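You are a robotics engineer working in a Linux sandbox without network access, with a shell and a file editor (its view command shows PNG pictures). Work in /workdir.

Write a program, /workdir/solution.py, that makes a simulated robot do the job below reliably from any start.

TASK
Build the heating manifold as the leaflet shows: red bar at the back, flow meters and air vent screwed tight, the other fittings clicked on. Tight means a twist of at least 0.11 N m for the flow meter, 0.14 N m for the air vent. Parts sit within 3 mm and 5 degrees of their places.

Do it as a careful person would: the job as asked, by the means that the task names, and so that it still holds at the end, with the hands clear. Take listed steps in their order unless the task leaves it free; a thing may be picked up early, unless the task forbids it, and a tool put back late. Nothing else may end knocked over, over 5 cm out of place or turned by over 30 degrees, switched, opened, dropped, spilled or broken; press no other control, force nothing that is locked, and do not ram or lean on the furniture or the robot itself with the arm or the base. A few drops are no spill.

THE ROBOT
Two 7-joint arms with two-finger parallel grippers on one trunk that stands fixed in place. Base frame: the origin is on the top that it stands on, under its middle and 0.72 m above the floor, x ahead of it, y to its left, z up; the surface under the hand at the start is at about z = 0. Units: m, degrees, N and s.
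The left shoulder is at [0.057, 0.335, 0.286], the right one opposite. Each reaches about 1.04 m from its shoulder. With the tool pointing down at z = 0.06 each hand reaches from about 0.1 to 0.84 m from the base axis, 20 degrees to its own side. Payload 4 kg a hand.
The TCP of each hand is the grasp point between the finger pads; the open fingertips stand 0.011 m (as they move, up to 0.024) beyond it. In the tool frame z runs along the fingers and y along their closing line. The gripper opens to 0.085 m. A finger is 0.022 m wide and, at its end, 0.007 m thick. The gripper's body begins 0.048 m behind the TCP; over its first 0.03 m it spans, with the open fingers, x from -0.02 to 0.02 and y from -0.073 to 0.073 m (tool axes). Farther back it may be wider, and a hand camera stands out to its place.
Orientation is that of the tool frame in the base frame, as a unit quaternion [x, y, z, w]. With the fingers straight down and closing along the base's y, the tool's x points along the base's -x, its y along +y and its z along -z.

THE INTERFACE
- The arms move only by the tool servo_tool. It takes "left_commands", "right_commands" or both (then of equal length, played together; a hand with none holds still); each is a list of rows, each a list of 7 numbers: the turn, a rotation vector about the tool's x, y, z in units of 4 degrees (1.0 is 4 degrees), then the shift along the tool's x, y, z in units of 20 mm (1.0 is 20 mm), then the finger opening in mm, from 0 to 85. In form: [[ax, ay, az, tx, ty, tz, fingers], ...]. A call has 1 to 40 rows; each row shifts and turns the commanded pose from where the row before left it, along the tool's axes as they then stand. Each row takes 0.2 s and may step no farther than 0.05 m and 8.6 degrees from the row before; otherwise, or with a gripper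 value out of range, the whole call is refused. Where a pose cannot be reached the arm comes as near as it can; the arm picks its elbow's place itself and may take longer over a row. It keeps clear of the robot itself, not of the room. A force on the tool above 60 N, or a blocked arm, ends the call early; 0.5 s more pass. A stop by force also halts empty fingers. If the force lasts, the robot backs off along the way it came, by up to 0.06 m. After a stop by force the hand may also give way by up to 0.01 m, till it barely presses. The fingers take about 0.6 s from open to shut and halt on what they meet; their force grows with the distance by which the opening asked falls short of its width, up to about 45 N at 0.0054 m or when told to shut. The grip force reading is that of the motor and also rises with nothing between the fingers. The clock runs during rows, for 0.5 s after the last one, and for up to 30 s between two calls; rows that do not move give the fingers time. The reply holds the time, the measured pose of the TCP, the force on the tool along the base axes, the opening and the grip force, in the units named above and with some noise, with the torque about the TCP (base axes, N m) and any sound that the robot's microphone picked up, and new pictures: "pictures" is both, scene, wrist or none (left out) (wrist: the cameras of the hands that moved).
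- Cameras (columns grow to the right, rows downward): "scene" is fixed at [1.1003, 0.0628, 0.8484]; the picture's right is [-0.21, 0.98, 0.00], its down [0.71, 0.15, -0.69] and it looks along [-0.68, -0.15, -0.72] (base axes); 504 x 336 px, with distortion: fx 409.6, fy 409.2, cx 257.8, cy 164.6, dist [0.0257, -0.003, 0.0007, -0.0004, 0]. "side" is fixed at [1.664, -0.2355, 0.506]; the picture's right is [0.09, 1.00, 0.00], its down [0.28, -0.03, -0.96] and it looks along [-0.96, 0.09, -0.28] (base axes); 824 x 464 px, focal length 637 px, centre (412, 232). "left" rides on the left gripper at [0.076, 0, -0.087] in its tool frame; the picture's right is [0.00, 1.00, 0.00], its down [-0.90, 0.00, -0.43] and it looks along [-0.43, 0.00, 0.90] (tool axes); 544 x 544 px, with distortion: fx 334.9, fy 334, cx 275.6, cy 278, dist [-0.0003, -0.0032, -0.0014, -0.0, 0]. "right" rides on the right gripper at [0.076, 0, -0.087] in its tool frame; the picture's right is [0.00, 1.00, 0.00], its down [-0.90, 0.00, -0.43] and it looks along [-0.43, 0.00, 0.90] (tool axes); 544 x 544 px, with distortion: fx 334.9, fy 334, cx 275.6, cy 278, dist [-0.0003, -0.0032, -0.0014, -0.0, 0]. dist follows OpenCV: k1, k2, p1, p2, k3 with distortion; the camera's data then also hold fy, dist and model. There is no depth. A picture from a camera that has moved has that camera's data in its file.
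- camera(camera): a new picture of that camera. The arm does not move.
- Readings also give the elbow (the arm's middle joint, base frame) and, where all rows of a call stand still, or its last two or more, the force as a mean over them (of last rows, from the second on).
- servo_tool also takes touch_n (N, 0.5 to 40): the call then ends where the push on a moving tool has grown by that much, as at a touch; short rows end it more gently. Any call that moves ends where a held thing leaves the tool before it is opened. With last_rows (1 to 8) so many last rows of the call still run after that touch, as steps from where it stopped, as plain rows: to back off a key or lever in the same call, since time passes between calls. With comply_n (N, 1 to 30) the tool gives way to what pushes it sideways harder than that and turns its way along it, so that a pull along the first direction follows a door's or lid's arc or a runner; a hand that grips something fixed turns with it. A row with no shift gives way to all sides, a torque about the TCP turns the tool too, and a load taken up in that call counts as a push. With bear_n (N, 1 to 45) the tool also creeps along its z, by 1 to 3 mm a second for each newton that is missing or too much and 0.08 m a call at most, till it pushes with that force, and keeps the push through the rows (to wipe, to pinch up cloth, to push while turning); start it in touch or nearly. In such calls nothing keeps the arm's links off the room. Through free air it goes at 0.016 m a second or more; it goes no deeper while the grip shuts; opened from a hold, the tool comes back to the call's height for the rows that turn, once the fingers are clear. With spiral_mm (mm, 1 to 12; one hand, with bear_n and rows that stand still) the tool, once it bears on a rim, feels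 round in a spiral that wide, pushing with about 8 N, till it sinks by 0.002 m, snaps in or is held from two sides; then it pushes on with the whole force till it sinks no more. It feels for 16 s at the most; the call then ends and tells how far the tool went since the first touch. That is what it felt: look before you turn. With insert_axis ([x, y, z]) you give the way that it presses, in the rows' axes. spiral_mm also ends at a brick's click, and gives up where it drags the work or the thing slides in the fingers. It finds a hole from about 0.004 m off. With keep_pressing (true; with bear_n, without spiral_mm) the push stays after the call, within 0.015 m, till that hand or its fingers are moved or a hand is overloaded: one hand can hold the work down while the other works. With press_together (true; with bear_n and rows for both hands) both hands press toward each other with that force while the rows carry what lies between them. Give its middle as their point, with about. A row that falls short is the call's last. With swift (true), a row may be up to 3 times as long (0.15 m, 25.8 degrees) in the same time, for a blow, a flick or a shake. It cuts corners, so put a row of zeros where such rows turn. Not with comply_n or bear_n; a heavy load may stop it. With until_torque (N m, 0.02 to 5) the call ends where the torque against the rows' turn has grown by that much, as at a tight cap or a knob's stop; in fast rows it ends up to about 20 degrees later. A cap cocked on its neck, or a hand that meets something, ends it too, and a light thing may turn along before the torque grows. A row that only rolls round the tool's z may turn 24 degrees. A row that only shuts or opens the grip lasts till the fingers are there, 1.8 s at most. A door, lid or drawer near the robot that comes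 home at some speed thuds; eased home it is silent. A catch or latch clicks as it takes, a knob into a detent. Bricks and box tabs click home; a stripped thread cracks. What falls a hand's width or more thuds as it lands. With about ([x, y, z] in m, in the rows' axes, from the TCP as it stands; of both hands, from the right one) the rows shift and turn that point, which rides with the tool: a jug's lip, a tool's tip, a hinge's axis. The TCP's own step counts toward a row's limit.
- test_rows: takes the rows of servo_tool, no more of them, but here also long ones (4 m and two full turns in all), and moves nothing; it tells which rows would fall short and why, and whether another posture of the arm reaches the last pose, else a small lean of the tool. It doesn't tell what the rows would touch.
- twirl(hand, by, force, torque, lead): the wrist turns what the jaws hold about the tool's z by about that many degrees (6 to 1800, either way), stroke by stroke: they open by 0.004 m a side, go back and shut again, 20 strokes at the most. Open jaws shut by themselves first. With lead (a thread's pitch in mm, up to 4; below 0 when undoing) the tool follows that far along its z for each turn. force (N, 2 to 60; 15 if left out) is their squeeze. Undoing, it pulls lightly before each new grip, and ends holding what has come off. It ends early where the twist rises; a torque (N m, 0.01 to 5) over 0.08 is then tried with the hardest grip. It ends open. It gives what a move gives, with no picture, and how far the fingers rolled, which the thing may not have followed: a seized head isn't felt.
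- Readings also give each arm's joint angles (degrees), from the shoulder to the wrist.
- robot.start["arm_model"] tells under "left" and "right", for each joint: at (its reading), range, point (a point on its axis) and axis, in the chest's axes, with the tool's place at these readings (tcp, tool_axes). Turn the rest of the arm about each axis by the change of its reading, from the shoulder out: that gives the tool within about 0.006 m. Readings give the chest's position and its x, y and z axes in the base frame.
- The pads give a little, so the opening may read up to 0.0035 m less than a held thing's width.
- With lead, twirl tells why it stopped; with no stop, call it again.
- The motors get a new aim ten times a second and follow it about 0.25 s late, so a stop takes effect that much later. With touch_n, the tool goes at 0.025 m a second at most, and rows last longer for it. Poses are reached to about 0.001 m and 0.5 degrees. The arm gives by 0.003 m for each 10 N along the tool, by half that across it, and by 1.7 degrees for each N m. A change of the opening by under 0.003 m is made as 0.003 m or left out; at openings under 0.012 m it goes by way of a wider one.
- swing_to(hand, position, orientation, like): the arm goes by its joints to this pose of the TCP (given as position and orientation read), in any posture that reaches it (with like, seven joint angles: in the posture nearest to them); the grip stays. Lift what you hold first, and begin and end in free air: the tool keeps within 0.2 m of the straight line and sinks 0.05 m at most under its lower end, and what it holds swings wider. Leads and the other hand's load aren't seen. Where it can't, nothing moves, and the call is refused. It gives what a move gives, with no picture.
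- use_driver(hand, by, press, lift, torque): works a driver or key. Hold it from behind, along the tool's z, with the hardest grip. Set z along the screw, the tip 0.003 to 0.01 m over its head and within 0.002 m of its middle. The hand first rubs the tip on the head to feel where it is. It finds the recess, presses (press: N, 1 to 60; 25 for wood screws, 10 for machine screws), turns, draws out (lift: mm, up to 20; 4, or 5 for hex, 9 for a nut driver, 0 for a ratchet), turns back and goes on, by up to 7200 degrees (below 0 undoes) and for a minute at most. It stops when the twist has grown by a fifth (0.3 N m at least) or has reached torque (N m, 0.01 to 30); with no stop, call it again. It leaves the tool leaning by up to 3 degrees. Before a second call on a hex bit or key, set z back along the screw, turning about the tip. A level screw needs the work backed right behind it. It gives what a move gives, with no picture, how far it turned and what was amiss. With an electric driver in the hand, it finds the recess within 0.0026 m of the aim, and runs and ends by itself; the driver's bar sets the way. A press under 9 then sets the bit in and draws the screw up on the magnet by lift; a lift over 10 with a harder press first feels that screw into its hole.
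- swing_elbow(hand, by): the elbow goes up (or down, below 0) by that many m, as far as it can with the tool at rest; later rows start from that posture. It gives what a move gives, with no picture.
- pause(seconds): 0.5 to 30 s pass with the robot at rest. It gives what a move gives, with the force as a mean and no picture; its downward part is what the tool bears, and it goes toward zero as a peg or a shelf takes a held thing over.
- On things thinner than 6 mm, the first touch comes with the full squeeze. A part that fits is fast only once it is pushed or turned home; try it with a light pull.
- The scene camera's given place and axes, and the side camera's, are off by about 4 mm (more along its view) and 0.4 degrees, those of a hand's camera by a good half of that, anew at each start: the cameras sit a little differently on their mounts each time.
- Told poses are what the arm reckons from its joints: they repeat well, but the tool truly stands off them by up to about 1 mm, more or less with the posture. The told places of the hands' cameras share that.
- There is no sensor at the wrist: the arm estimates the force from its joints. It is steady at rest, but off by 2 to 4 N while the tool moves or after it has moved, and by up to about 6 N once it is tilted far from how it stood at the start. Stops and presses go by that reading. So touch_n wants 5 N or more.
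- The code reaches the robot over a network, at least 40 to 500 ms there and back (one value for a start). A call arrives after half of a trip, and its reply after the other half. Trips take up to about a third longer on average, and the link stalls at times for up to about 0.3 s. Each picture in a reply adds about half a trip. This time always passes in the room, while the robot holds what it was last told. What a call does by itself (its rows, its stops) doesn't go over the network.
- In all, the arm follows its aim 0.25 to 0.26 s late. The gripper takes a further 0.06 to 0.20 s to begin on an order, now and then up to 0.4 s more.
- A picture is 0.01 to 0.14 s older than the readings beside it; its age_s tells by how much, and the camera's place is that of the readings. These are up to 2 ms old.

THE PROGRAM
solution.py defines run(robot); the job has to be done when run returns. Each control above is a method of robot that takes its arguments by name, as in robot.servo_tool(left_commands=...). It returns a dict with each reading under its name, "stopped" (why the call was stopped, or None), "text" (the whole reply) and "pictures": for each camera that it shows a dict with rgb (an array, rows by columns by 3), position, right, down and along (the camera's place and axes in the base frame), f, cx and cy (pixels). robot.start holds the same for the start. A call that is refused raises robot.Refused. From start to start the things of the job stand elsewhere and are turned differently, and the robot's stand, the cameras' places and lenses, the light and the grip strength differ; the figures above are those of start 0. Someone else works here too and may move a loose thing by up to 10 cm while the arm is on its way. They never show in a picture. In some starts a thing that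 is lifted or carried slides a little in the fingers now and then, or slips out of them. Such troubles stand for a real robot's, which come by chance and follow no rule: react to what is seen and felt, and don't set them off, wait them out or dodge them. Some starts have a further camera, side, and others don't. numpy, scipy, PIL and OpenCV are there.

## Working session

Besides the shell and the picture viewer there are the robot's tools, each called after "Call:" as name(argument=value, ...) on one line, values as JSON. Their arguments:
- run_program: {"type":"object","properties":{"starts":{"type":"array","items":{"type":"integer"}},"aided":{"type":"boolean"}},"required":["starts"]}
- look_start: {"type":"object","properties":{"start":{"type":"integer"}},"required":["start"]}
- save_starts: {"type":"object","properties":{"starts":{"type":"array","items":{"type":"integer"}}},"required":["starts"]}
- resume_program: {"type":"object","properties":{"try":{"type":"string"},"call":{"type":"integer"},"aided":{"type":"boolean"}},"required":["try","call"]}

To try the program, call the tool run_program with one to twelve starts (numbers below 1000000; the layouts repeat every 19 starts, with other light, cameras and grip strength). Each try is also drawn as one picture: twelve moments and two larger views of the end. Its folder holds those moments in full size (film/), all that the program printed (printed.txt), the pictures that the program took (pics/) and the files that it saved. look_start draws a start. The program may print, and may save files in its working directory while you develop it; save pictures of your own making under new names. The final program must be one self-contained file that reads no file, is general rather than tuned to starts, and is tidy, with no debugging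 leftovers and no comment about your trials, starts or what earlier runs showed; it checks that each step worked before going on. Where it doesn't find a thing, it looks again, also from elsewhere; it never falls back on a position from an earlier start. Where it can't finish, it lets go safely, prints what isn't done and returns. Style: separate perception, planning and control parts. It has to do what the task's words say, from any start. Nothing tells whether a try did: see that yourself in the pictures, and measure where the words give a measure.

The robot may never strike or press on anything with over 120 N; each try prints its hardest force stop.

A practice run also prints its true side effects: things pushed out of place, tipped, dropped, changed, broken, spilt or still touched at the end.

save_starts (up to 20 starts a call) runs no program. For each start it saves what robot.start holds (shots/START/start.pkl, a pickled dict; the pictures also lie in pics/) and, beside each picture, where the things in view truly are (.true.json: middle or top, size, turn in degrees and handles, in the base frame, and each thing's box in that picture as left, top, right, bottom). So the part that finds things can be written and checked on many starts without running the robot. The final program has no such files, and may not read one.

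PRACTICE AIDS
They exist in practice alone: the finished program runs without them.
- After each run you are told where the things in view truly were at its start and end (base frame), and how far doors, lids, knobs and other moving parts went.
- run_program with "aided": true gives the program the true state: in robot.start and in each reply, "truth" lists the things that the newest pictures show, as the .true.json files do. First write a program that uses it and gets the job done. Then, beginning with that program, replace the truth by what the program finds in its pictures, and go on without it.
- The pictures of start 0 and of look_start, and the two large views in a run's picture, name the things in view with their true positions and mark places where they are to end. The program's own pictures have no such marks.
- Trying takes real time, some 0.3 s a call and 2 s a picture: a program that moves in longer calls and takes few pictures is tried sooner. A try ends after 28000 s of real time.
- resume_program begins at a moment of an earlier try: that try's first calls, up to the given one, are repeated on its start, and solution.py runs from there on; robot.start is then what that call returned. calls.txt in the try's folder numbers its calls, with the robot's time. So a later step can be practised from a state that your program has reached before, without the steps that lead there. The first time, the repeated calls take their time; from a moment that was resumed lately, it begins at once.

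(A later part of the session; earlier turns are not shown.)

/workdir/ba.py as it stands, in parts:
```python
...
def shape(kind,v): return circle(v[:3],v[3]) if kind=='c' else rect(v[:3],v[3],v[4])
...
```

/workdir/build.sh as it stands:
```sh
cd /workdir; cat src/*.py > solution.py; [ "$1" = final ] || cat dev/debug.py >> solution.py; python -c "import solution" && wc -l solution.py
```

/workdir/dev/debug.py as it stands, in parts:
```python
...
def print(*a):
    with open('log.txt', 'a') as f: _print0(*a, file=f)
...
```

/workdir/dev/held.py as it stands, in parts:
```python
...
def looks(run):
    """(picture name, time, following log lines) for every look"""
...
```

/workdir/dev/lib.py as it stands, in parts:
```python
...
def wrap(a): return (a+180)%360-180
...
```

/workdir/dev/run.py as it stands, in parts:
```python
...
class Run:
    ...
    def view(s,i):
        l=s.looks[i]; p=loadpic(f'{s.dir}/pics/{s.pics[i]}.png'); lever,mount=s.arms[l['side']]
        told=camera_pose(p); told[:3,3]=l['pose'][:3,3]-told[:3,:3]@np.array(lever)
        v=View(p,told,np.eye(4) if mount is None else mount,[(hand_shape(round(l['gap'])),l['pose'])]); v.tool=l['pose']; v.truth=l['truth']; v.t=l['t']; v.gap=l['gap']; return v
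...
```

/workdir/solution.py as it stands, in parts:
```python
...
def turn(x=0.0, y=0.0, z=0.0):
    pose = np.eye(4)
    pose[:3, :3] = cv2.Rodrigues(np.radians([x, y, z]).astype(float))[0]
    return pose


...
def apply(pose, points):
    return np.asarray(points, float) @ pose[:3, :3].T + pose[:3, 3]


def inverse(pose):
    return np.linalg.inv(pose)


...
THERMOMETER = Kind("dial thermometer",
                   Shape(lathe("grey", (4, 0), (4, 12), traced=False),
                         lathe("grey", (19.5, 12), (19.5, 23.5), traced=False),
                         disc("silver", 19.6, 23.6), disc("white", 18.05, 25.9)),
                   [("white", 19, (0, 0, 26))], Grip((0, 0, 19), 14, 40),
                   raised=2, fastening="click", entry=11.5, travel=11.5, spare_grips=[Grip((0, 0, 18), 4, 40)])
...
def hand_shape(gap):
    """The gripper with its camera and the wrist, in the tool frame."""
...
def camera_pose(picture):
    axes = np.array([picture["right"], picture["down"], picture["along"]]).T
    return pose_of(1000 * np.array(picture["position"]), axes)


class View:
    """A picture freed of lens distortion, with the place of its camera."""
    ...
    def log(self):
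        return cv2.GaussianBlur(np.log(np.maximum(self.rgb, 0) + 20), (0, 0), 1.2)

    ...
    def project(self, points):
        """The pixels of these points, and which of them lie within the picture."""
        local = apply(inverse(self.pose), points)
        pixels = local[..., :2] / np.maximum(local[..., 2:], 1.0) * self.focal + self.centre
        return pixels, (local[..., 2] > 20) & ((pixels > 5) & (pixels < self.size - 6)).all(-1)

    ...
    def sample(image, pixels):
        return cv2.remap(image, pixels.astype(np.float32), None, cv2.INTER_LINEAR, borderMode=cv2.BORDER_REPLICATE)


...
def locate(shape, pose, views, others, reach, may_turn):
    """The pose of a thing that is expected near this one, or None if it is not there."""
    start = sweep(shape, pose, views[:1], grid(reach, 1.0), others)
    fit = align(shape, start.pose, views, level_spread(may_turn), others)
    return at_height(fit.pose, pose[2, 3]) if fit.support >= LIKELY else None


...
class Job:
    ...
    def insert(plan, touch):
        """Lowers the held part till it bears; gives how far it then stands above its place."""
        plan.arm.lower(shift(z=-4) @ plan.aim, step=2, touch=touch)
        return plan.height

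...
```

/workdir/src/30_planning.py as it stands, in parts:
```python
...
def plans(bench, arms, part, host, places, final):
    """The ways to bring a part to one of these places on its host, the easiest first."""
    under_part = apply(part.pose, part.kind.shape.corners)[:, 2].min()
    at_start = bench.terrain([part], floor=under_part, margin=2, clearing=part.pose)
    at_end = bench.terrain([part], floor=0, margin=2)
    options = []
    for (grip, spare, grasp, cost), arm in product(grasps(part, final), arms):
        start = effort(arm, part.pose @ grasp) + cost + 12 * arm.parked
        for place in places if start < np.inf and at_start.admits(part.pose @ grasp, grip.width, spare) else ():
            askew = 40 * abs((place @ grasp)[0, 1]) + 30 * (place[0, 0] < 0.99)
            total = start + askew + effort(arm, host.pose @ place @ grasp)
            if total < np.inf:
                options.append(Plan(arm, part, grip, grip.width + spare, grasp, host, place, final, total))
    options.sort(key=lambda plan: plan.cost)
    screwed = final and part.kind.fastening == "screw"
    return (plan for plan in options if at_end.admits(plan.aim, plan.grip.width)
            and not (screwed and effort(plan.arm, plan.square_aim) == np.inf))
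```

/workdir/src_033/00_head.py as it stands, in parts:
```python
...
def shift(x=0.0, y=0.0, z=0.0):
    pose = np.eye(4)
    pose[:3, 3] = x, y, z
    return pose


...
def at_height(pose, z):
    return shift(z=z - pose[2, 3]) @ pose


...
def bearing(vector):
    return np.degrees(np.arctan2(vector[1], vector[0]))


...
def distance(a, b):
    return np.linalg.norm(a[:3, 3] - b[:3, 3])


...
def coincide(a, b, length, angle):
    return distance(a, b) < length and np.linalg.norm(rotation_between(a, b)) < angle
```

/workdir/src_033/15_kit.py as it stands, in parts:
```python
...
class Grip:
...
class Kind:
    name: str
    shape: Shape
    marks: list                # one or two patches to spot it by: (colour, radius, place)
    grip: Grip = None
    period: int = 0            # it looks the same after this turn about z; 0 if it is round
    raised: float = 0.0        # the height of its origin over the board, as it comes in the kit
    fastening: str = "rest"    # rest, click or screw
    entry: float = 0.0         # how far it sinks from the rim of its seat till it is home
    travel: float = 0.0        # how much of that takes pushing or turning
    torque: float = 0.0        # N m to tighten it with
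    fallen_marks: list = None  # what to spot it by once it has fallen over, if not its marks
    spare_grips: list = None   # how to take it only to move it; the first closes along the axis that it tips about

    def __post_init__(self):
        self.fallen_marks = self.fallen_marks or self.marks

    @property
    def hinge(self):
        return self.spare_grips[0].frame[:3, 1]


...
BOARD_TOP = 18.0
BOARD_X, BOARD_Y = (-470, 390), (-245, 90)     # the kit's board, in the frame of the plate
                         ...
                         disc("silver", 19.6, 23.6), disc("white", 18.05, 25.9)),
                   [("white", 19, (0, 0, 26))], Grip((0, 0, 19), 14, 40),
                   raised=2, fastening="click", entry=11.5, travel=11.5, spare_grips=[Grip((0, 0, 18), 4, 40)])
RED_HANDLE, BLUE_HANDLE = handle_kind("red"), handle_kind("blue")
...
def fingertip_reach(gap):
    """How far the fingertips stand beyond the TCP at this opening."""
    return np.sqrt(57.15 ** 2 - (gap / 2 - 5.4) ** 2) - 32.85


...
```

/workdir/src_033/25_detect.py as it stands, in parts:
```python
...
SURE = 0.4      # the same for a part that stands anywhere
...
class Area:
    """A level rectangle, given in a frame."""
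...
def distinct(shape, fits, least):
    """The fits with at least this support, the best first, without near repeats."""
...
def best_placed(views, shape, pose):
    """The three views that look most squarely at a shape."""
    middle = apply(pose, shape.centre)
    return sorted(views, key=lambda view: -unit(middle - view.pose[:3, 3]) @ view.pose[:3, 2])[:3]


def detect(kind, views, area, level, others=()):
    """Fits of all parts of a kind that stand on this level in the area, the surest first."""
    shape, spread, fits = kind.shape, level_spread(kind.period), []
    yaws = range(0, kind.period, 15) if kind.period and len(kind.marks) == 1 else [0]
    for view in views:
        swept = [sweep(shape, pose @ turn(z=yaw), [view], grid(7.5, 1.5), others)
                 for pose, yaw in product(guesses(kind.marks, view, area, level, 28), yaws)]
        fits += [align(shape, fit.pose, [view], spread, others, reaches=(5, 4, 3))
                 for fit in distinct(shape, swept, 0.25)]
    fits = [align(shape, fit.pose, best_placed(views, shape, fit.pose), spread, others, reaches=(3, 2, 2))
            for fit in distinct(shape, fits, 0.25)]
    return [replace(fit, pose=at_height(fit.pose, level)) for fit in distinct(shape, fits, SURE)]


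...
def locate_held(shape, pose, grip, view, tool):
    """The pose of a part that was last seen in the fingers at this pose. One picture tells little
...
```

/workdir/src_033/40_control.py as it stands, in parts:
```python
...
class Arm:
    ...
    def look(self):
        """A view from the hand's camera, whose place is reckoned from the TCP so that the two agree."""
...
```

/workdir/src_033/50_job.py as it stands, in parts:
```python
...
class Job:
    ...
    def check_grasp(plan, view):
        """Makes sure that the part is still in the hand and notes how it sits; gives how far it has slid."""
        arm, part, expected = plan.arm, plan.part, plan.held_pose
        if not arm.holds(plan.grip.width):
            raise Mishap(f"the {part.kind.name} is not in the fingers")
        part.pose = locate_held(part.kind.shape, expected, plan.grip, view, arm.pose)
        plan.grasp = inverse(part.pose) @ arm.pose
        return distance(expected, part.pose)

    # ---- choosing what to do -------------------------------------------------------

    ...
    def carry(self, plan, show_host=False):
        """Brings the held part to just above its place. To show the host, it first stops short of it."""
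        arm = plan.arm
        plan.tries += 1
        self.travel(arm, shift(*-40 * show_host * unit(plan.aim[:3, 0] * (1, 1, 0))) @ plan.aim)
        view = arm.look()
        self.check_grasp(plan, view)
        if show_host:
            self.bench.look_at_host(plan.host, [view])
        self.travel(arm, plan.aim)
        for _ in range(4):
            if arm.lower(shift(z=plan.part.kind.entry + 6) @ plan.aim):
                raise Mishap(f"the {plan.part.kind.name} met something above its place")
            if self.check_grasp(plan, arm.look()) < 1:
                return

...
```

```bash
cd /workdir; cat dev/lib.py | head -60; cat dev/resume.py; cat > dev/dial.py <<'E'
import sys, glob, json, os, pickle
sys.path.insert(0, '/workdir')
import solution as S
from solution import *
from PIL import Image
def scores_of(pose, view, gap=6, half=2.75):
    strip = [(along, across, 26) for across in np.arange(-half, half+.1, 0.25) for along in range(2, 14)]
    pixels, inside = view.project(np.array([apply(pose @ turn(z=a), strip) for a in range(360)]))
    grey = np.log(view.sample(view.rgb, pixels).mean(2) + 20).reshape(360, -1, 12)
    dark = np.minimum(grey[:, :-2*gap], grey[:, 2*gap:]) - grey[:, gap:-gap]
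    return (dark.mean(2) - dark.std(2)).max(1), inside.all()
def load(f):
    p = json.load(open(f[:-3] + 'json')); p['rgb'] = np.array(Image.open(f).convert('RGB')); return p
if __name__ == '__main__':
  for d in sorted(glob.glob(f'runs/{sys.argv[1]}_*')):
    L = pickle.load(open(d + '/looks.pkl', 'rb'))
    st = [pickle.load(open(f, 'rb')) for f in sorted(glob.glob(d + '/state_*.pkl'), key=lambda f: float(f.split('_')[-1][:-4]))]
    frame = L['frame']; th = [np.array(p) for n, p, i in st[0]['parts'] if n == 'dial thermometer']
    fs = [f for f in sorted(glob.glob(d + '/pics/*.png')) if 'left' in f or 'right' in f]
    out = []
    fs = fs[-len(L['looks']):]
    for f, l in zip(fs, L['looks']):
        p = load(f); told = camera_pose(p); lever, mount = L['arms'][l['side']]
        told[:3, 3] = l['pose'][:3, 3] - told[:3, :3] @ lever
        for t in th:
            loc = apply(inverse(told), t[:3, 3])
            if loc[2] < 50 or np.abs(loc[:2] / loc[2]).max() > 0.7: continue
            v = View(p, told, mount, [(hand_shape(round(l['gap'])), l['pose'])])
            q = locate(THERMOMETER.shape, t, [v], [], 3, False)
            if q is None: continue
            s, ins = scores_of(q, v); a = s.argmax(); far = s[np.abs(wrap(np.arange(360) - a)) > 25].max()
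            out.append((np.linalg.norm(loc), f"{np.linalg.norm(loc):.0f}mm:{a}({s[a]:.2f}/{far:.2f})"))
    out.sort(); print(d, *[o[1] for o in out[:4] + out[4::max(1, len(out)//5)]], flush=True)
E
python dev/dial.py 029
```

```text
import numpy as np, cv2, pickle
from scipy.spatial.transform import Rotation as Rot
np.set_printoptions(precision=4, suppress=True, linewidth=160)

def down(yaw_deg):
    """tool straight down; yaw = direction of tool y (closing line)"""
    a=np.radians(yaw_deg); y=np.array([np.cos(a),np.sin(a),0]); z=np.array([0,0,-1.])
    return np.c_[np.cross(y,z),y,z]

class Arm:
    def __init__(s,robot,hand):
        s.r=robot; s.h=hand; s.last=robot.start; s.sync(robot.start); s.gap=min(85,robot.start[hand+'_finger_gap']*1000)
    def meas(s,rep=None):
        rep=rep or s.last
        return np.array(rep[s.h+'_position']),Rot.from_quat(rep[s.h+'_orientation']).as_matrix()
    def sync(s,rep):
        s.last=rep; s.p,s.R=s.meas(rep)
    def rows(s,p,R,step=0.04,turn=8.0,gap=None,p0=None,R0=None):
        p0=s.p if p0 is None else p0; R0=s.R if R0 is None else R0
        gap=s.gap if gap is None else gap
        rv=Rot.from_matrix(R0.T@R).as_rotvec()
        n=max(1,int(np.ceil(np.linalg.norm(p-p0)/step)),int(np.ceil(np.degrees(np.linalg.norm(rv))/turn)))
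        out=[];Rk=R0
        for k in range(n):
            out.append([*map(float,np.degrees(rv)/n/4),*map(float,Rk.T@(p-p0)/n/0.02),float(gap)])
            Rk=Rk@Rot.from_rotvec(rv/n).as_matrix()
        return out
    def call(s,rows,**kw):
        rep=s.r.servo_tool(**{s.h+'_commands':rows},**kw); s.gap=rows[-1][6]
        s.sync(rep); return rep
    def move(s,p,R=None,step=0.04,turn=8.0,gap=None,still=0,**kw):
        p=np.array(p,float); R=s.R if R is None else R
        rows=s.rows(p,R,step,turn,gap)
        rows+= [[0]*6+[rows[-1][6]]]*still
        while len(rows)>40:
            s.call(rows[:40]); rows=s.rows(p,R,step,turn,gap)
        rep=s.call(rows,**kw)
        s.err=(s.p-p,np.degrees(Rot.from_matrix(s.R@R.T).as_rotvec()))
        return rep
    def grip(s,gap,**kw): return s.call([[0]*6+[gap]],**kw)
    def swing(s,p,R,like=None):
        kw={} if like is None else {'like':list(map(float,like))}
        rep=s.r.swing_to(hand=s.h,position=list(map(float,p)),orientation=list(map(float,Rot.from_matrix(R).as_quat())),**kw)
        s.sync(rep); return rep
    def show(s,tag=''):
        l=s.last;h=s.h
        print(tag,'t',l['time'],'p',s.p,'F',l[h+'_contact_force'],'T',l[h+'_torque'],'gap',l[h+'_finger_gap'],l[h+'_grasp_force'],'q',l[h+'_joint angles'],'stop',l['stopped'])

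class Kin:
    def __init__(s,start,hand):
        m=start['arm_model'][hand]
        C=np.array(start['chest axes']).T; c=np.array(start['chest position'])
        s.at=np.radians(m['at']); s.lim=np.radians(m['range'])
        s.pt=np.array(m['point'])@C.T+c; s.ax=np.array(m['axis'])@C.T; s.ax/=np.linalg.norm(s.ax,axis=1,keepdims=True)
        s.tcp=C@np.array(m['tcp'])+c; s.tR=Rot.from_matrix(C@np.array(m['tool_axes']).T).as_matrix()
    def fk(s,q):
        R=np.eye(3);t=np.zeros(3);P=[];A=[]
        for i in range(7):
            P.append(R@s.pt[i]+t);A.append(R@s.ax[i])
            Ri=cv2.Rodrigues(s.ax[i]*(q[i]-s.at[i]))[0]
"""usage: resume.py RUNFOLDER TIME [extra.py] -> appends the state at that time to solution.py, prints the call number"""
import sys,glob,pickle,os
run='/workdir/runs/'+sys.argv[1]; t=float(sys.argv[2])
fs=glob.glob(run+'/**/state_*.pkl',recursive=True)
f=min(fs,key=lambda f:abs(float(os.path.basename(f)[6:-4])-t)); t=float(os.path.basename(f)[6:-4])
calls=[l.split() for l in open(run+'/calls.txt') if l[0].isdigit()]
c=min(calls,key=lambda c:abs(float(c[1])-t))
os.system('sh /workdir/build.sh')
open('/workdir/solution.py','a').write(f"\n_STATE = {pickle.load(open(f,'rb'))!r}\n"+''.join(open(x).read() for x in sys.argv[3:]))
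print(run.replace('/workdir/',''),'call',c,'state',t)
runs/029_start76 116mm:150(1.39/-0.00) 116mm:149(1.48/-0.00) 144mm:150(1.44/-0.01) 145mm:148(1.28/-0.01) 145mm:150(1.37/-0.00) 190mm:150(0.64/-0.00) 215mm:172(-0.02/-0.02) 316mm:147(0.04/-0.00) 389mm:152(0.29/-0.00)
runs/029_start77 123mm:149(1.31/-0.00) 124mm:149(1.30/-0.00) 145mm:150(1.28/-0.01) 146mm:150(1.30/-0.00) 146mm:150(1.30/-0.01) 198mm:151(0.86/-0.00) 265mm:151(0.05/-0.02) 350mm:150(0.36/-0.00) 412mm:155(0.15/-0.00)
runs/029_start78 124mm:149(1.12/-0.00) 124mm:149(1.17/-0.00) 145mm:149(0.84/-0.01) 146mm:150(0.82/-0.00) 146mm:150(0.81/-0.00) 190mm:149(0.48/-0.00) 215mm:276(-0.01/-0.01) 360mm:149(0.22/0.00) 447mm:152(0.24/0.00)
runs/029_start79 123mm:149(1.02/0.00) 124mm:149(1.02/-0.00) 145mm:150(1.05/-0.00) 145mm:150(1.14/-0.00) 145mm:150(1.04/-0.00) 190mm:149(0.47/-0.00) 223mm:149(0.50/-0.00) 365mm:149(0.26/-0.00) 493mm:150(0.09/-0.00)
runs/029_start80 123mm:150(1.25/-0.00) 123mm:151(1.26/-0.00) 143mm:149(0.82/-0.00) 143mm:150(0.79/-0.00) 144mm:150(0.84/-0.00) 198mm:149(0.62/-0.00) 329mm:173(0.08/0.06) 366mm:151(0.23/-0.00) 533mm:152(0.08/-0.00)
runs/029_start81 123mm:150(0.85/-0.00) 124mm:150(0.84/-0.00) 143mm:150(0.51/-0.00) 144mm:150(0.51/-0.01) 145mm:151(0.51/-0.00) 197mm:151(0.37/-0.00) 248mm:151(0.19/0.00) 396mm:151(0.11/-0.00) 542mm:154(0.03/-0.00)
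runs/029_start82 123mm:150(1.02/-0.00) 123mm:150(1.17/-0.00) 144mm:150(1.01/-0.00) 144mm:149(1.03/-0.00) 144mm:150(1.01/-0.01) 197mm:149(0.67/-0.00) 294mm:151(0.50/-0.00) 349mm:150(0.28/-0.00) 394mm:151(0.26/-0.00)
runs/029_start83 124mm:150(1.28/-0.00) 124mm:150(1.28/-0.00) 145mm:149(0.97/-0.00) 145mm:149(1.00/-0.01) 146mm:151(1.01/-0.00) 198mm:150(0.66/-0.00) 246mm:151(0.36/-0.00) 398mm:150(0.23/-0.00) 533mm:152(0.11/-0.00)
runs/029_start84 123mm:149(1.07/-0.00) 123mm:149(1.08/-0.00) 143mm:150(0.94/-0.00) 143mm:150(0.90/0.01) 144mm:150(0.92/-0.01) 197mm:150(0.68/-0.00) 325mm:148(0.35/-0.00) 360mm:150(0.19/-0.00) 410mm:346(0.03/0.01)
runs/029_start85 124mm:150(0.82/-0.00) 124mm:150(0.83/-0.00) 145mm:151(0.53/-0.01) 145mm:151(0.55/-0.01) 145mm:151(0.52/-0.01) 196mm:151(0.39/-0.00) 247mm:151(0.17/0.00) 394mm:151(0.16/-0.00) 538mm:154(0.03/-0.00)
runs/029_start86 125mm:149(1.28/-0.00) 125mm:151(1.74/-0.00) 144mm:150(1.16/-0.00) 145mm:150(1.11/-0.01) 146mm:150(1.13/-0.00) 189mm:150(0.60/-0.00) 214mm:150(0.60/-0.00) 362mm:151(0.28/-0.00) 493mm:150(0.19/0.00)
runs/029_start88 124mm:149(1.14/-0.00) 124mm:149(1.13/-0.00) 144mm:150(0.74/-0.00) 144mm:149(0.73/-0.00) 145mm:150(0.74/-0.00) 188mm:149(0.45/-0.00) 222mm:150(0.40/-0.00) 364mm:151(0.17/-0.00) 533mm:151(0.08/-0.00)
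```

```bash
cd /workdir; python - <<'E'
def edit(p, a, b):
    s = open(p).read(); assert s.count(a) == 1, (p, a, s.count(a)); open(p, 'w').write(s.replace(a, b))
edit('src/15_kit.py', """    fallen_marks: list = None  # what""", """    needle: float = 0.0        # the bearing of the needle on its dial; 0 if it has none
    fallen_marks: list = None  # what""")
edit('src/15_kit.py', """Grip((0, 0, 19), 14, 40),
""", """Grip((0, 0, 19), 14, 40), needle=150,
""")
edit('src/25_detect.py', '''def detect(kind, views, area, level, others=()):''', '''def read_dial(kind, pose, views, reach):
    """The pose of a part, turned by up to the reach as the needle on its dial shows, if one can be made out."""
    if not kind.needle:
        return pose
    view, angles = best_placed(views, kind.shape, pose)[0], np.arange(-reach, reach)
    strip = [(along, across, kind.shape.height) for across in np.arange(-11, 12) / 4 for along in range(2, 14)]
    pixels, _ = view.project(np.array([apply(pose @ turn(z=kind.needle + angle), strip) for angle in angles]))
    lines = np.log(view.sample(view.rgb, pixels).mean(2) + 20).reshape(len(angles), 23, 12)
    darkness = np.minimum(lines[:, :-12], lines[:, 12:]) - lines[:, 6:-6]
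    scores = (darkness.mean(2) - darkness.std(2)).max(1)
    return pose @ turn(z=angles[scores.argmax()]) if scores.max() > 0.12 else pose


def detect(kind, views, area, level, others=()):''')
edit('src/25_detect.py', """    return [replace(fit, pose=at_height(fit.pose, level)) for fit in distinct(shape, fits, SURE)]""",
"""    return [replace(fit, pose=read_dial(kind, at_height(fit.pose, level), views, reach=180))
            for fit in distinct(shape, fits, SURE)]""")
edit('src/50_job.py', '''notes how it sits; gives how far it has slid."""''', '''notes how it sits; tells whether it sits as before."""''')
edit('src/50_job.py', """        part.pose = locate_held(part.kind.shape, expected, plan.grip, view, arm.pose)
        plan.grasp = inverse(part.pose) @ arm.pose
        return distance(expected, part.pose)
""", """        pose = locate_held(part.kind.shape, expected, plan.grip, view, arm.pose)
        part.pose = read_dial(part.kind, pose, [view], reach=30) if plan.final else pose
        plan.grasp = inverse(part.pose) @ arm.pose
        return coincide(expected, part.pose, 1.0, 2.5)
""")
edit('src/50_job.py', "            if self.check_grasp(plan, arm.look()) < 1:", "            if self.check_grasp(plan, arm.look()):")
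edit('src/30_planning.py', """    options = []
    for (grip, spare""", """    options, cost_of_turning = [], 300 if final and part.kind.needle else 30
    for (grip, spare""")
edit('src/30_planning.py', "+ 30 * (place[0, 0] < 0.99)", "+ cost_of_turning * (place[0, 0] < 0.99)")
E
sh build.sh final; awk 'length>120 {print FILENAME": "FNR}' src/*.py; python -c "import solution"
grep -h "PLAN fit dial" runs/029_*/log.txt runs/030_*/log.txt | sed -E 's/.*(left|right) part.*tool\([^|]*\|([^|]*)\|([^)]*)\) aim\([^|]*\|([^|]*)\|.*cost ([0-9]+).*/\1 \2 \4 lean \3 cost \5/' | sort | uniq -c
cat > dev/dial2.py <<'E'
import sys; sys.path.insert(0, '/workdir/dev')
from dial import *
# held views of start 120: the dial before and after it turned in the fingers
d = 'runs/033_start120/pics/'
for n in ('476','478','481','484','502','505','508','511'):
    p = load(d + n + '_left.png'); told = camera_pose(p); v = View(p, told)
    tcp = apply(told, np.array([[0, 1, 0], [-0.9037, 0, -0.4282], [-0.4282, 0, 0.9037]]) @ np.array([-76, 0, 87.]))
    guess = shift(*tcp) @ turn(z=90) @ shift(z=-14 - fingertip_reach(40))
    guess = shift(*tcp) @ turn(z=90) @ shift(z=-14 + -fingertip_reach(40) + 0)
    guess[2, 3] = tcp[2] - fingertip_reach(40) - 14
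    q = locate(THERMOMETER.shape, guess, [v], [], 8, False)
    r = read_dial(THERMOMETER, q, [v], 30)
    print(n, 'turn', round(bearing(r[:, 0]), 1))
E
python dev/dial2.py
```

```text
1748 solution.py
      1 left 0.0 -0.0 lean -0.0,0.0 cost 5
      1 left 0.0 -0.1 lean 0.0,0.0 cost 6
      2 left 0.0 -0.1 lean 0.0,0.0 cost 7
      1 left 0.0 -0.5 lean 0.0,0.0 cost 7
      1 left 0.0 -0.6 lean -0.0,0.0 cost 6
      1 left 0.0 0.1 lean -0.0,0.0 cost 6
      1 left 0.0 0.1 lean 0.0,-0.0 cost 7
      1 left 0.0 0.1 lean 0.0,0.0 cost 5
      1 left 0.0 0.2 lean 0.0,-0.0 cost 6
      1 left 0.0 0.6 lean 0.0,-0.0 cost 6
      1 left 0.0 0.8 lean 0.0,-0.0 cost 6
      1 right -0.0 -0.1 lean 0.0,-0.0 cost 6
      1 right -0.0 -0.2 lean 0.0,0.0 cost 7
      1 right 0.0 -0.0 lean -0.0,0.0 cost 6
      1 right 0.0 -0.0 lean 0.0,-0.0 cost 8
      1 right 0.0 -0.1 lean -0.0,0.0 cost 8
      2 right 0.0 -0.1 lean 0.0,-0.0 cost 7
      1 right 0.0 -0.1 lean 0.0,0.0 cost 7
      1 right 0.0 -0.2 lean -0.0,0.0 cost 8
      1 right 0.0 -0.2 lean 0.0,0.0 cost 4
      1 right 0.0 -0.2 lean 0.0,0.0 cost 6
      1 right 0.0 -0.3 lean -0.0,0.0 cost 7
      2 right 0.0 -0.3 lean 0.0,0.0 cost 7
      1 right 0.0 -0.3 lean 0.0,0.0 cost 8
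      1 right 0.0 -0.4 lean 0.0,0.0 cost 8
      1 right 0.0 -0.5 lean 0.0,0.0 cost 8
      1 right 0.0 -0.6 lean -6.0,-0.0 cost 32
      1 right 0.0 -0.6 lean 0.0,-0.0 cost 7
      1 right 0.0 -0.7 lean 0.0,-0.0 cost 6
      1 right 0.0 -0.9 lean 0.0,-0.0 cost 8
      1 right 0.0 0.0 lean -0.0,0.0 cost 8
      1 right 0.0 0.0 lean 0.0,-0.0 cost 8
      1 right 0.0 0.0 lean 0.0,0.0 cost 7
      1 right 0.0 0.0 lean 0.0,0.0 cost 8
      1 right 0.0 0.1 lean -0.0,0.0 cost 30
      1 right 0.0 0.1 lean -0.0,0.0 cost 7
      1 right 0.0 0.1 lean 0.0,-0.0 cost 8
      1 right 0.0 0.1 lean 0.0,0.0 cost 7
      1 right 0.0 0.1 lean 0.0,0.0 cost 8
      1 right 0.0 0.2 lean -0.0,-0.0 cost 7
      2 right 0.0 0.2 lean 0.0,0.0 cost 6
      1 right 0.0 0.3 lean 0.0,-0.0 cost 8
476 turn 90.0
478 turn 90.0
481 turn 90.0
484 turn 90.0
502 turn 89.0
505 turn 90.0
508 turn 99.0
511 turn 98.0
```

```bash
cd /workdir; cat > dev/dial3.py <<'E'
import sys, time; sys.path.insert(0, '/workdir/dev')
from dial import *
for d in sorted(glob.glob(f'runs/{sys.argv[1]}_*')):
    if not os.path.exists(d + '/looks.pkl'): continue
    L = pickle.load(open(d + '/looks.pkl', 'rb'))
    t0 = min(float(f.split('_')[-1][:-4]) for f in glob.glob(d + '/state_*.pkl'))
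    fs = [f for f in sorted(glob.glob(d + '/pics/*.png'), key=lambda f: int(os.path.basename(f).split('_')[0])) if 'left' in f or 'right' in f][-len(L['looks']):]
    views = []
    for f, l in zip(fs, L['looks']):
        if l['t'] > t0 + 0.2 or abs(l['pose'][2, 3] - 260) > 8: continue
        p = load(f); told = camera_pose(p); lever, mount = L['arms'][l['side']]
        told[:3, 3] = l['pose'][:3, 3] - told[:3, :3] @ lever
        views.append(View(p, told, mount, [(hand_shape(round(l['gap'])), l['pose'])]))
    frame = L['frame']; t = time.time()
    fits = detect(THERMOMETER, views, Area(frame, BOARD_X, BOARD_Y), BOARD_TOP + 2)[:2]
    print(d[5:], len(views), [round(bearing((inverse(frame) @ f.pose)[:, 0])) for f in fits], f'{time.time()-t:.1f}s', end='; ', flush=True)
E
(python dev/dial3.py 029 > /tmp/a.txt &  python dev/dial3.py 030 > /tmp/b.txt; wait; python dev/dial3.py 032 > /tmp/c.txt); cat /tmp/a.txt /tmp/b.txt /tmp/c.txt; echo
```

```text
029_start76 4 [-1, -1] 0.7s; 029_start77 4 [0, 1] 0.8s; 029_start78 4 [0, 0] 0.7s; 029_start79 4 [0, 0] 0.7s; 029_start80 4 [0, 2] 0.7s; 029_start81 4 [0, 0] 0.7s; 029_start82 4 [-1, 0] 0.6s; 029_start83 4 [0, 0] 0.8s; 029_start84 4 [1, 0] 0.7s; 029_start85 4 [0, 1] 0.7s; 029_start86 4 [1, 1] 0.7s; 029_start88 4 [1, 1] 0.7s; 030_start100 4 [0, -1] 0.8s; 030_start104 4 [1, 0] 0.8s; 030_start89 4 [0, -1] 0.9s; 030_start90 4 [-4, 0] 0.7s; 030_start92 4 [1, 0] 0.7s; 030_start93 4 [1, 1] 0.8s; 030_start94 4 [0, 1] 0.8s; 030_start95 4 [0, 1] 0.9s; 030_start96 4 [0, 0] 0.9s; 030_start97 4 [0, 1] 0.8s; 030_start98 4 [1, 0] 0.8s; 032_start101 4 [0, 1] 0.7s; 032_start102 4 [0, 1] 0.8s; 032_start105 4 [0, 1] 0.8s; 032_start107 4 [0, -1] 0.8s; 032_start108 4 [-1, 0] 0.8s; 032_start109 4 [1, 1] 0.7s; 032_start111 4 [0, 1] 0.6s; 032_start112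 4 [-1, -1] 0.8s; 032_start114 4 [1, 1] 0.8s; 032_start115 4 [0, -1] 0.8s; 
```

```bash
cd /workdir; python - <<'E'
from PIL import Image, ImageDraw
import glob,os
# start 122: the clamp pick that met something; start 123: the blue handle that was not where it had been
def sheet(d, lo, hi, out, W=5):
    fs=[f for f in sorted(glob.glob(d+'/pics/*.png')) if lo<=int(os.path.basename(f).split('_')[0])<=hi]
    im=Image.new('RGB',(W*272,((len(fs)+W-1)//W)*272))
    for i,f in enumerate(fs):
        p=Image.open(f).resize((272,272)); ImageDraw.Draw(p).text((3,3),os.path.basename(f),fill='yellow'); im.paste(p,((i%W)*272,(i//W)*272))
    im.save(out); print(len(fs))
print([os.path.basename(f)[:-4] for f in sorted(glob.glob('runs/033_start122/pics/*.png'))][:75])
print([os.path.basename(f)[:-4] for f in sorted(glob.glob('runs/033_start123/pics/*.png'))][-18:])
sheet('runs/033_start122', 135, 262, '/tmp/s122.png', 7)
E
```

```text
['000_left', '000_right', '000_scene', '000_side', '007_scene', '012_left', '015_left', '018_left', '020_left', '023_left', '026_left', '028_left', '033_left', '037_left', '040_left', '043_left', '053_right', '056_right', '060_right', '062_right', '065_right', '067_right', '070_right', '073_right', '076_right', '086_left', '088_left', '092_left', '094_left', '097_left', '101_left', '104_left', '111_left', '113_left', '116_left', '118_left', '122_left', '124_left', '126_left', '130_left', '133_left', '140_left', '142_left', '146_left', '151_left', '160_right', '162_right', '166_right', '168_right', '171_right', '175_right', '178_right', '191_right', '200_left', '202_left', '204_left', '208_left', '211_left', '221_left', '231_right', '233_right', '235_right', '240_right', '243_right', '255_right', '258_right', '260_right', '262_right', '265_right', '268_right',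 '282_right', '291_left', '293_left', '295_left', '298_left']
['500_right', '503_right', '505_right', '508_right', '511_right', '514_right', '526_right', '530_right', '532_right', '536_right', '538_right', '540_right', '543_right', '545_right', '547_right', '551_right', '555_right', '566_right']
27
```

View /tmp/s122.png

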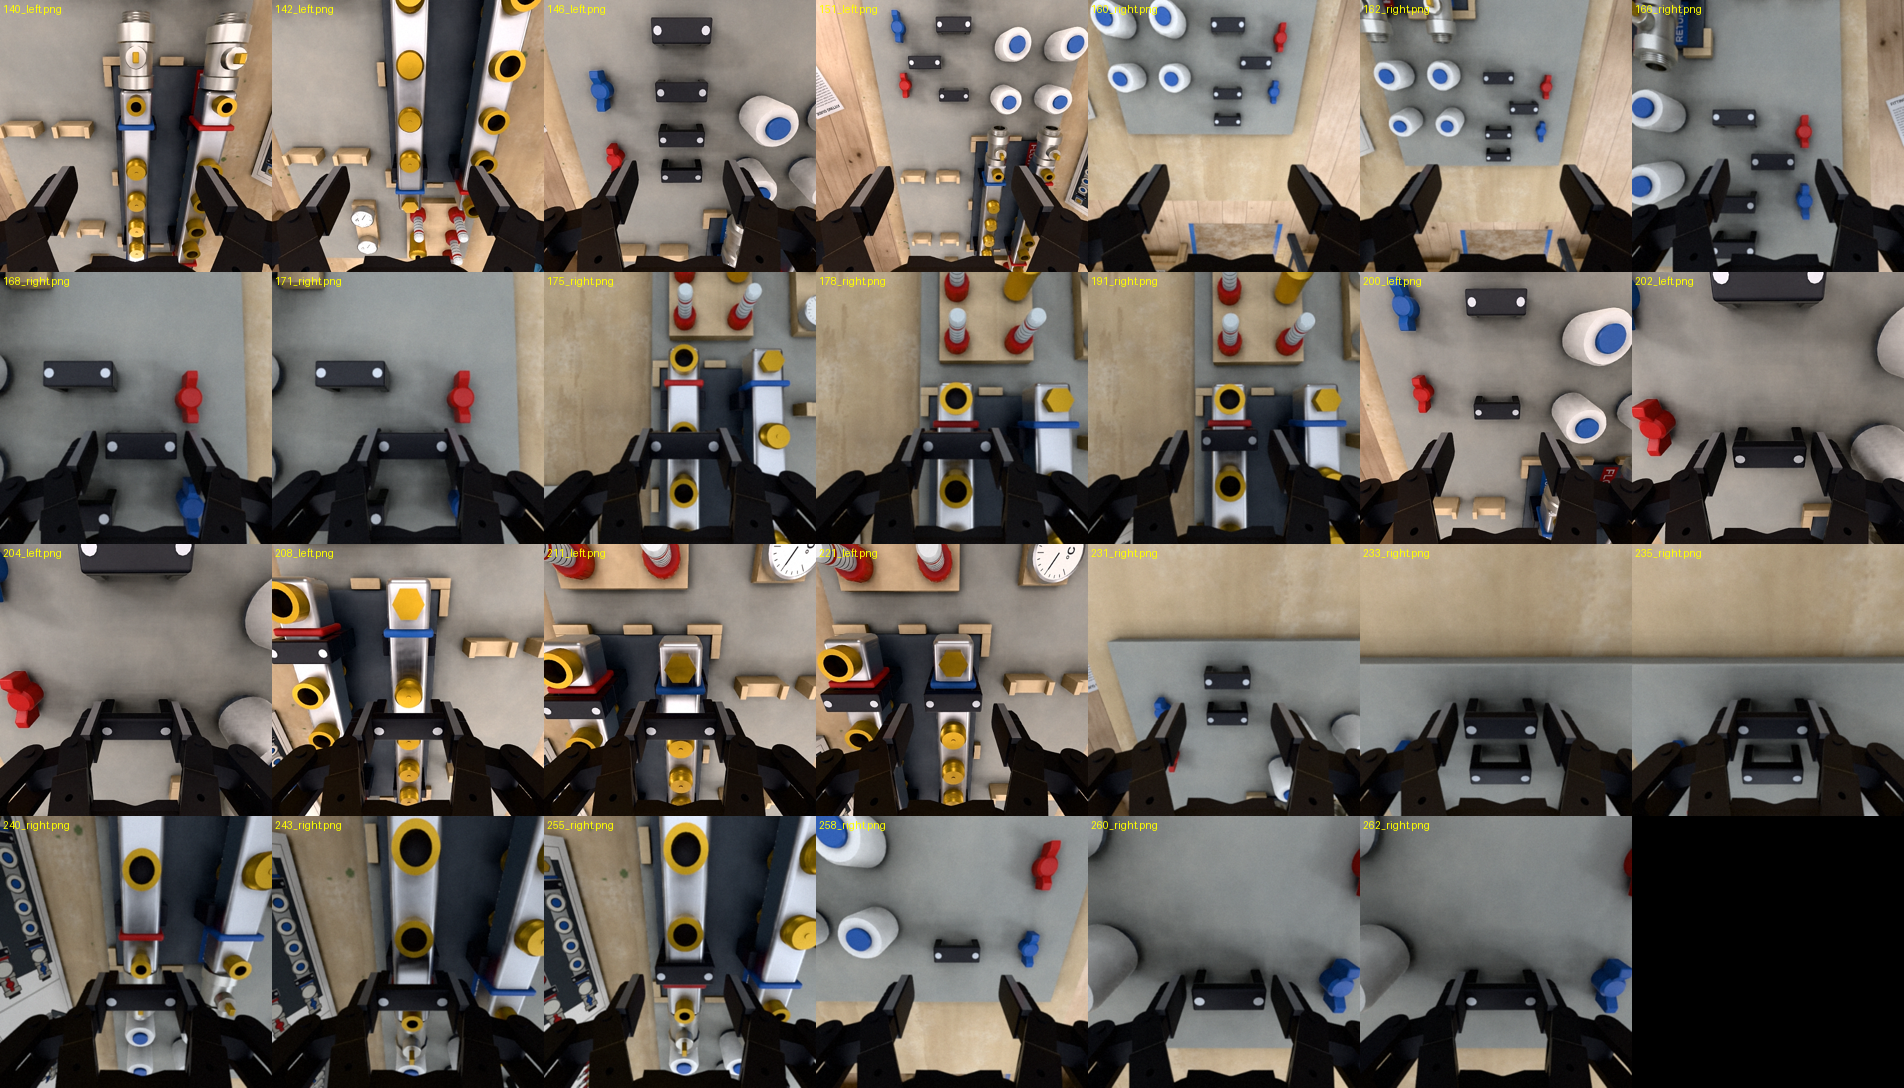

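```bash
cd /workdir; sh build.sh final; rm -rf src_034; cp -r src src_034; md5sum solution.py
```

```text
1748 solution.py
9f3860bebf7255246b5c2119d9abf42f  solution.py
```

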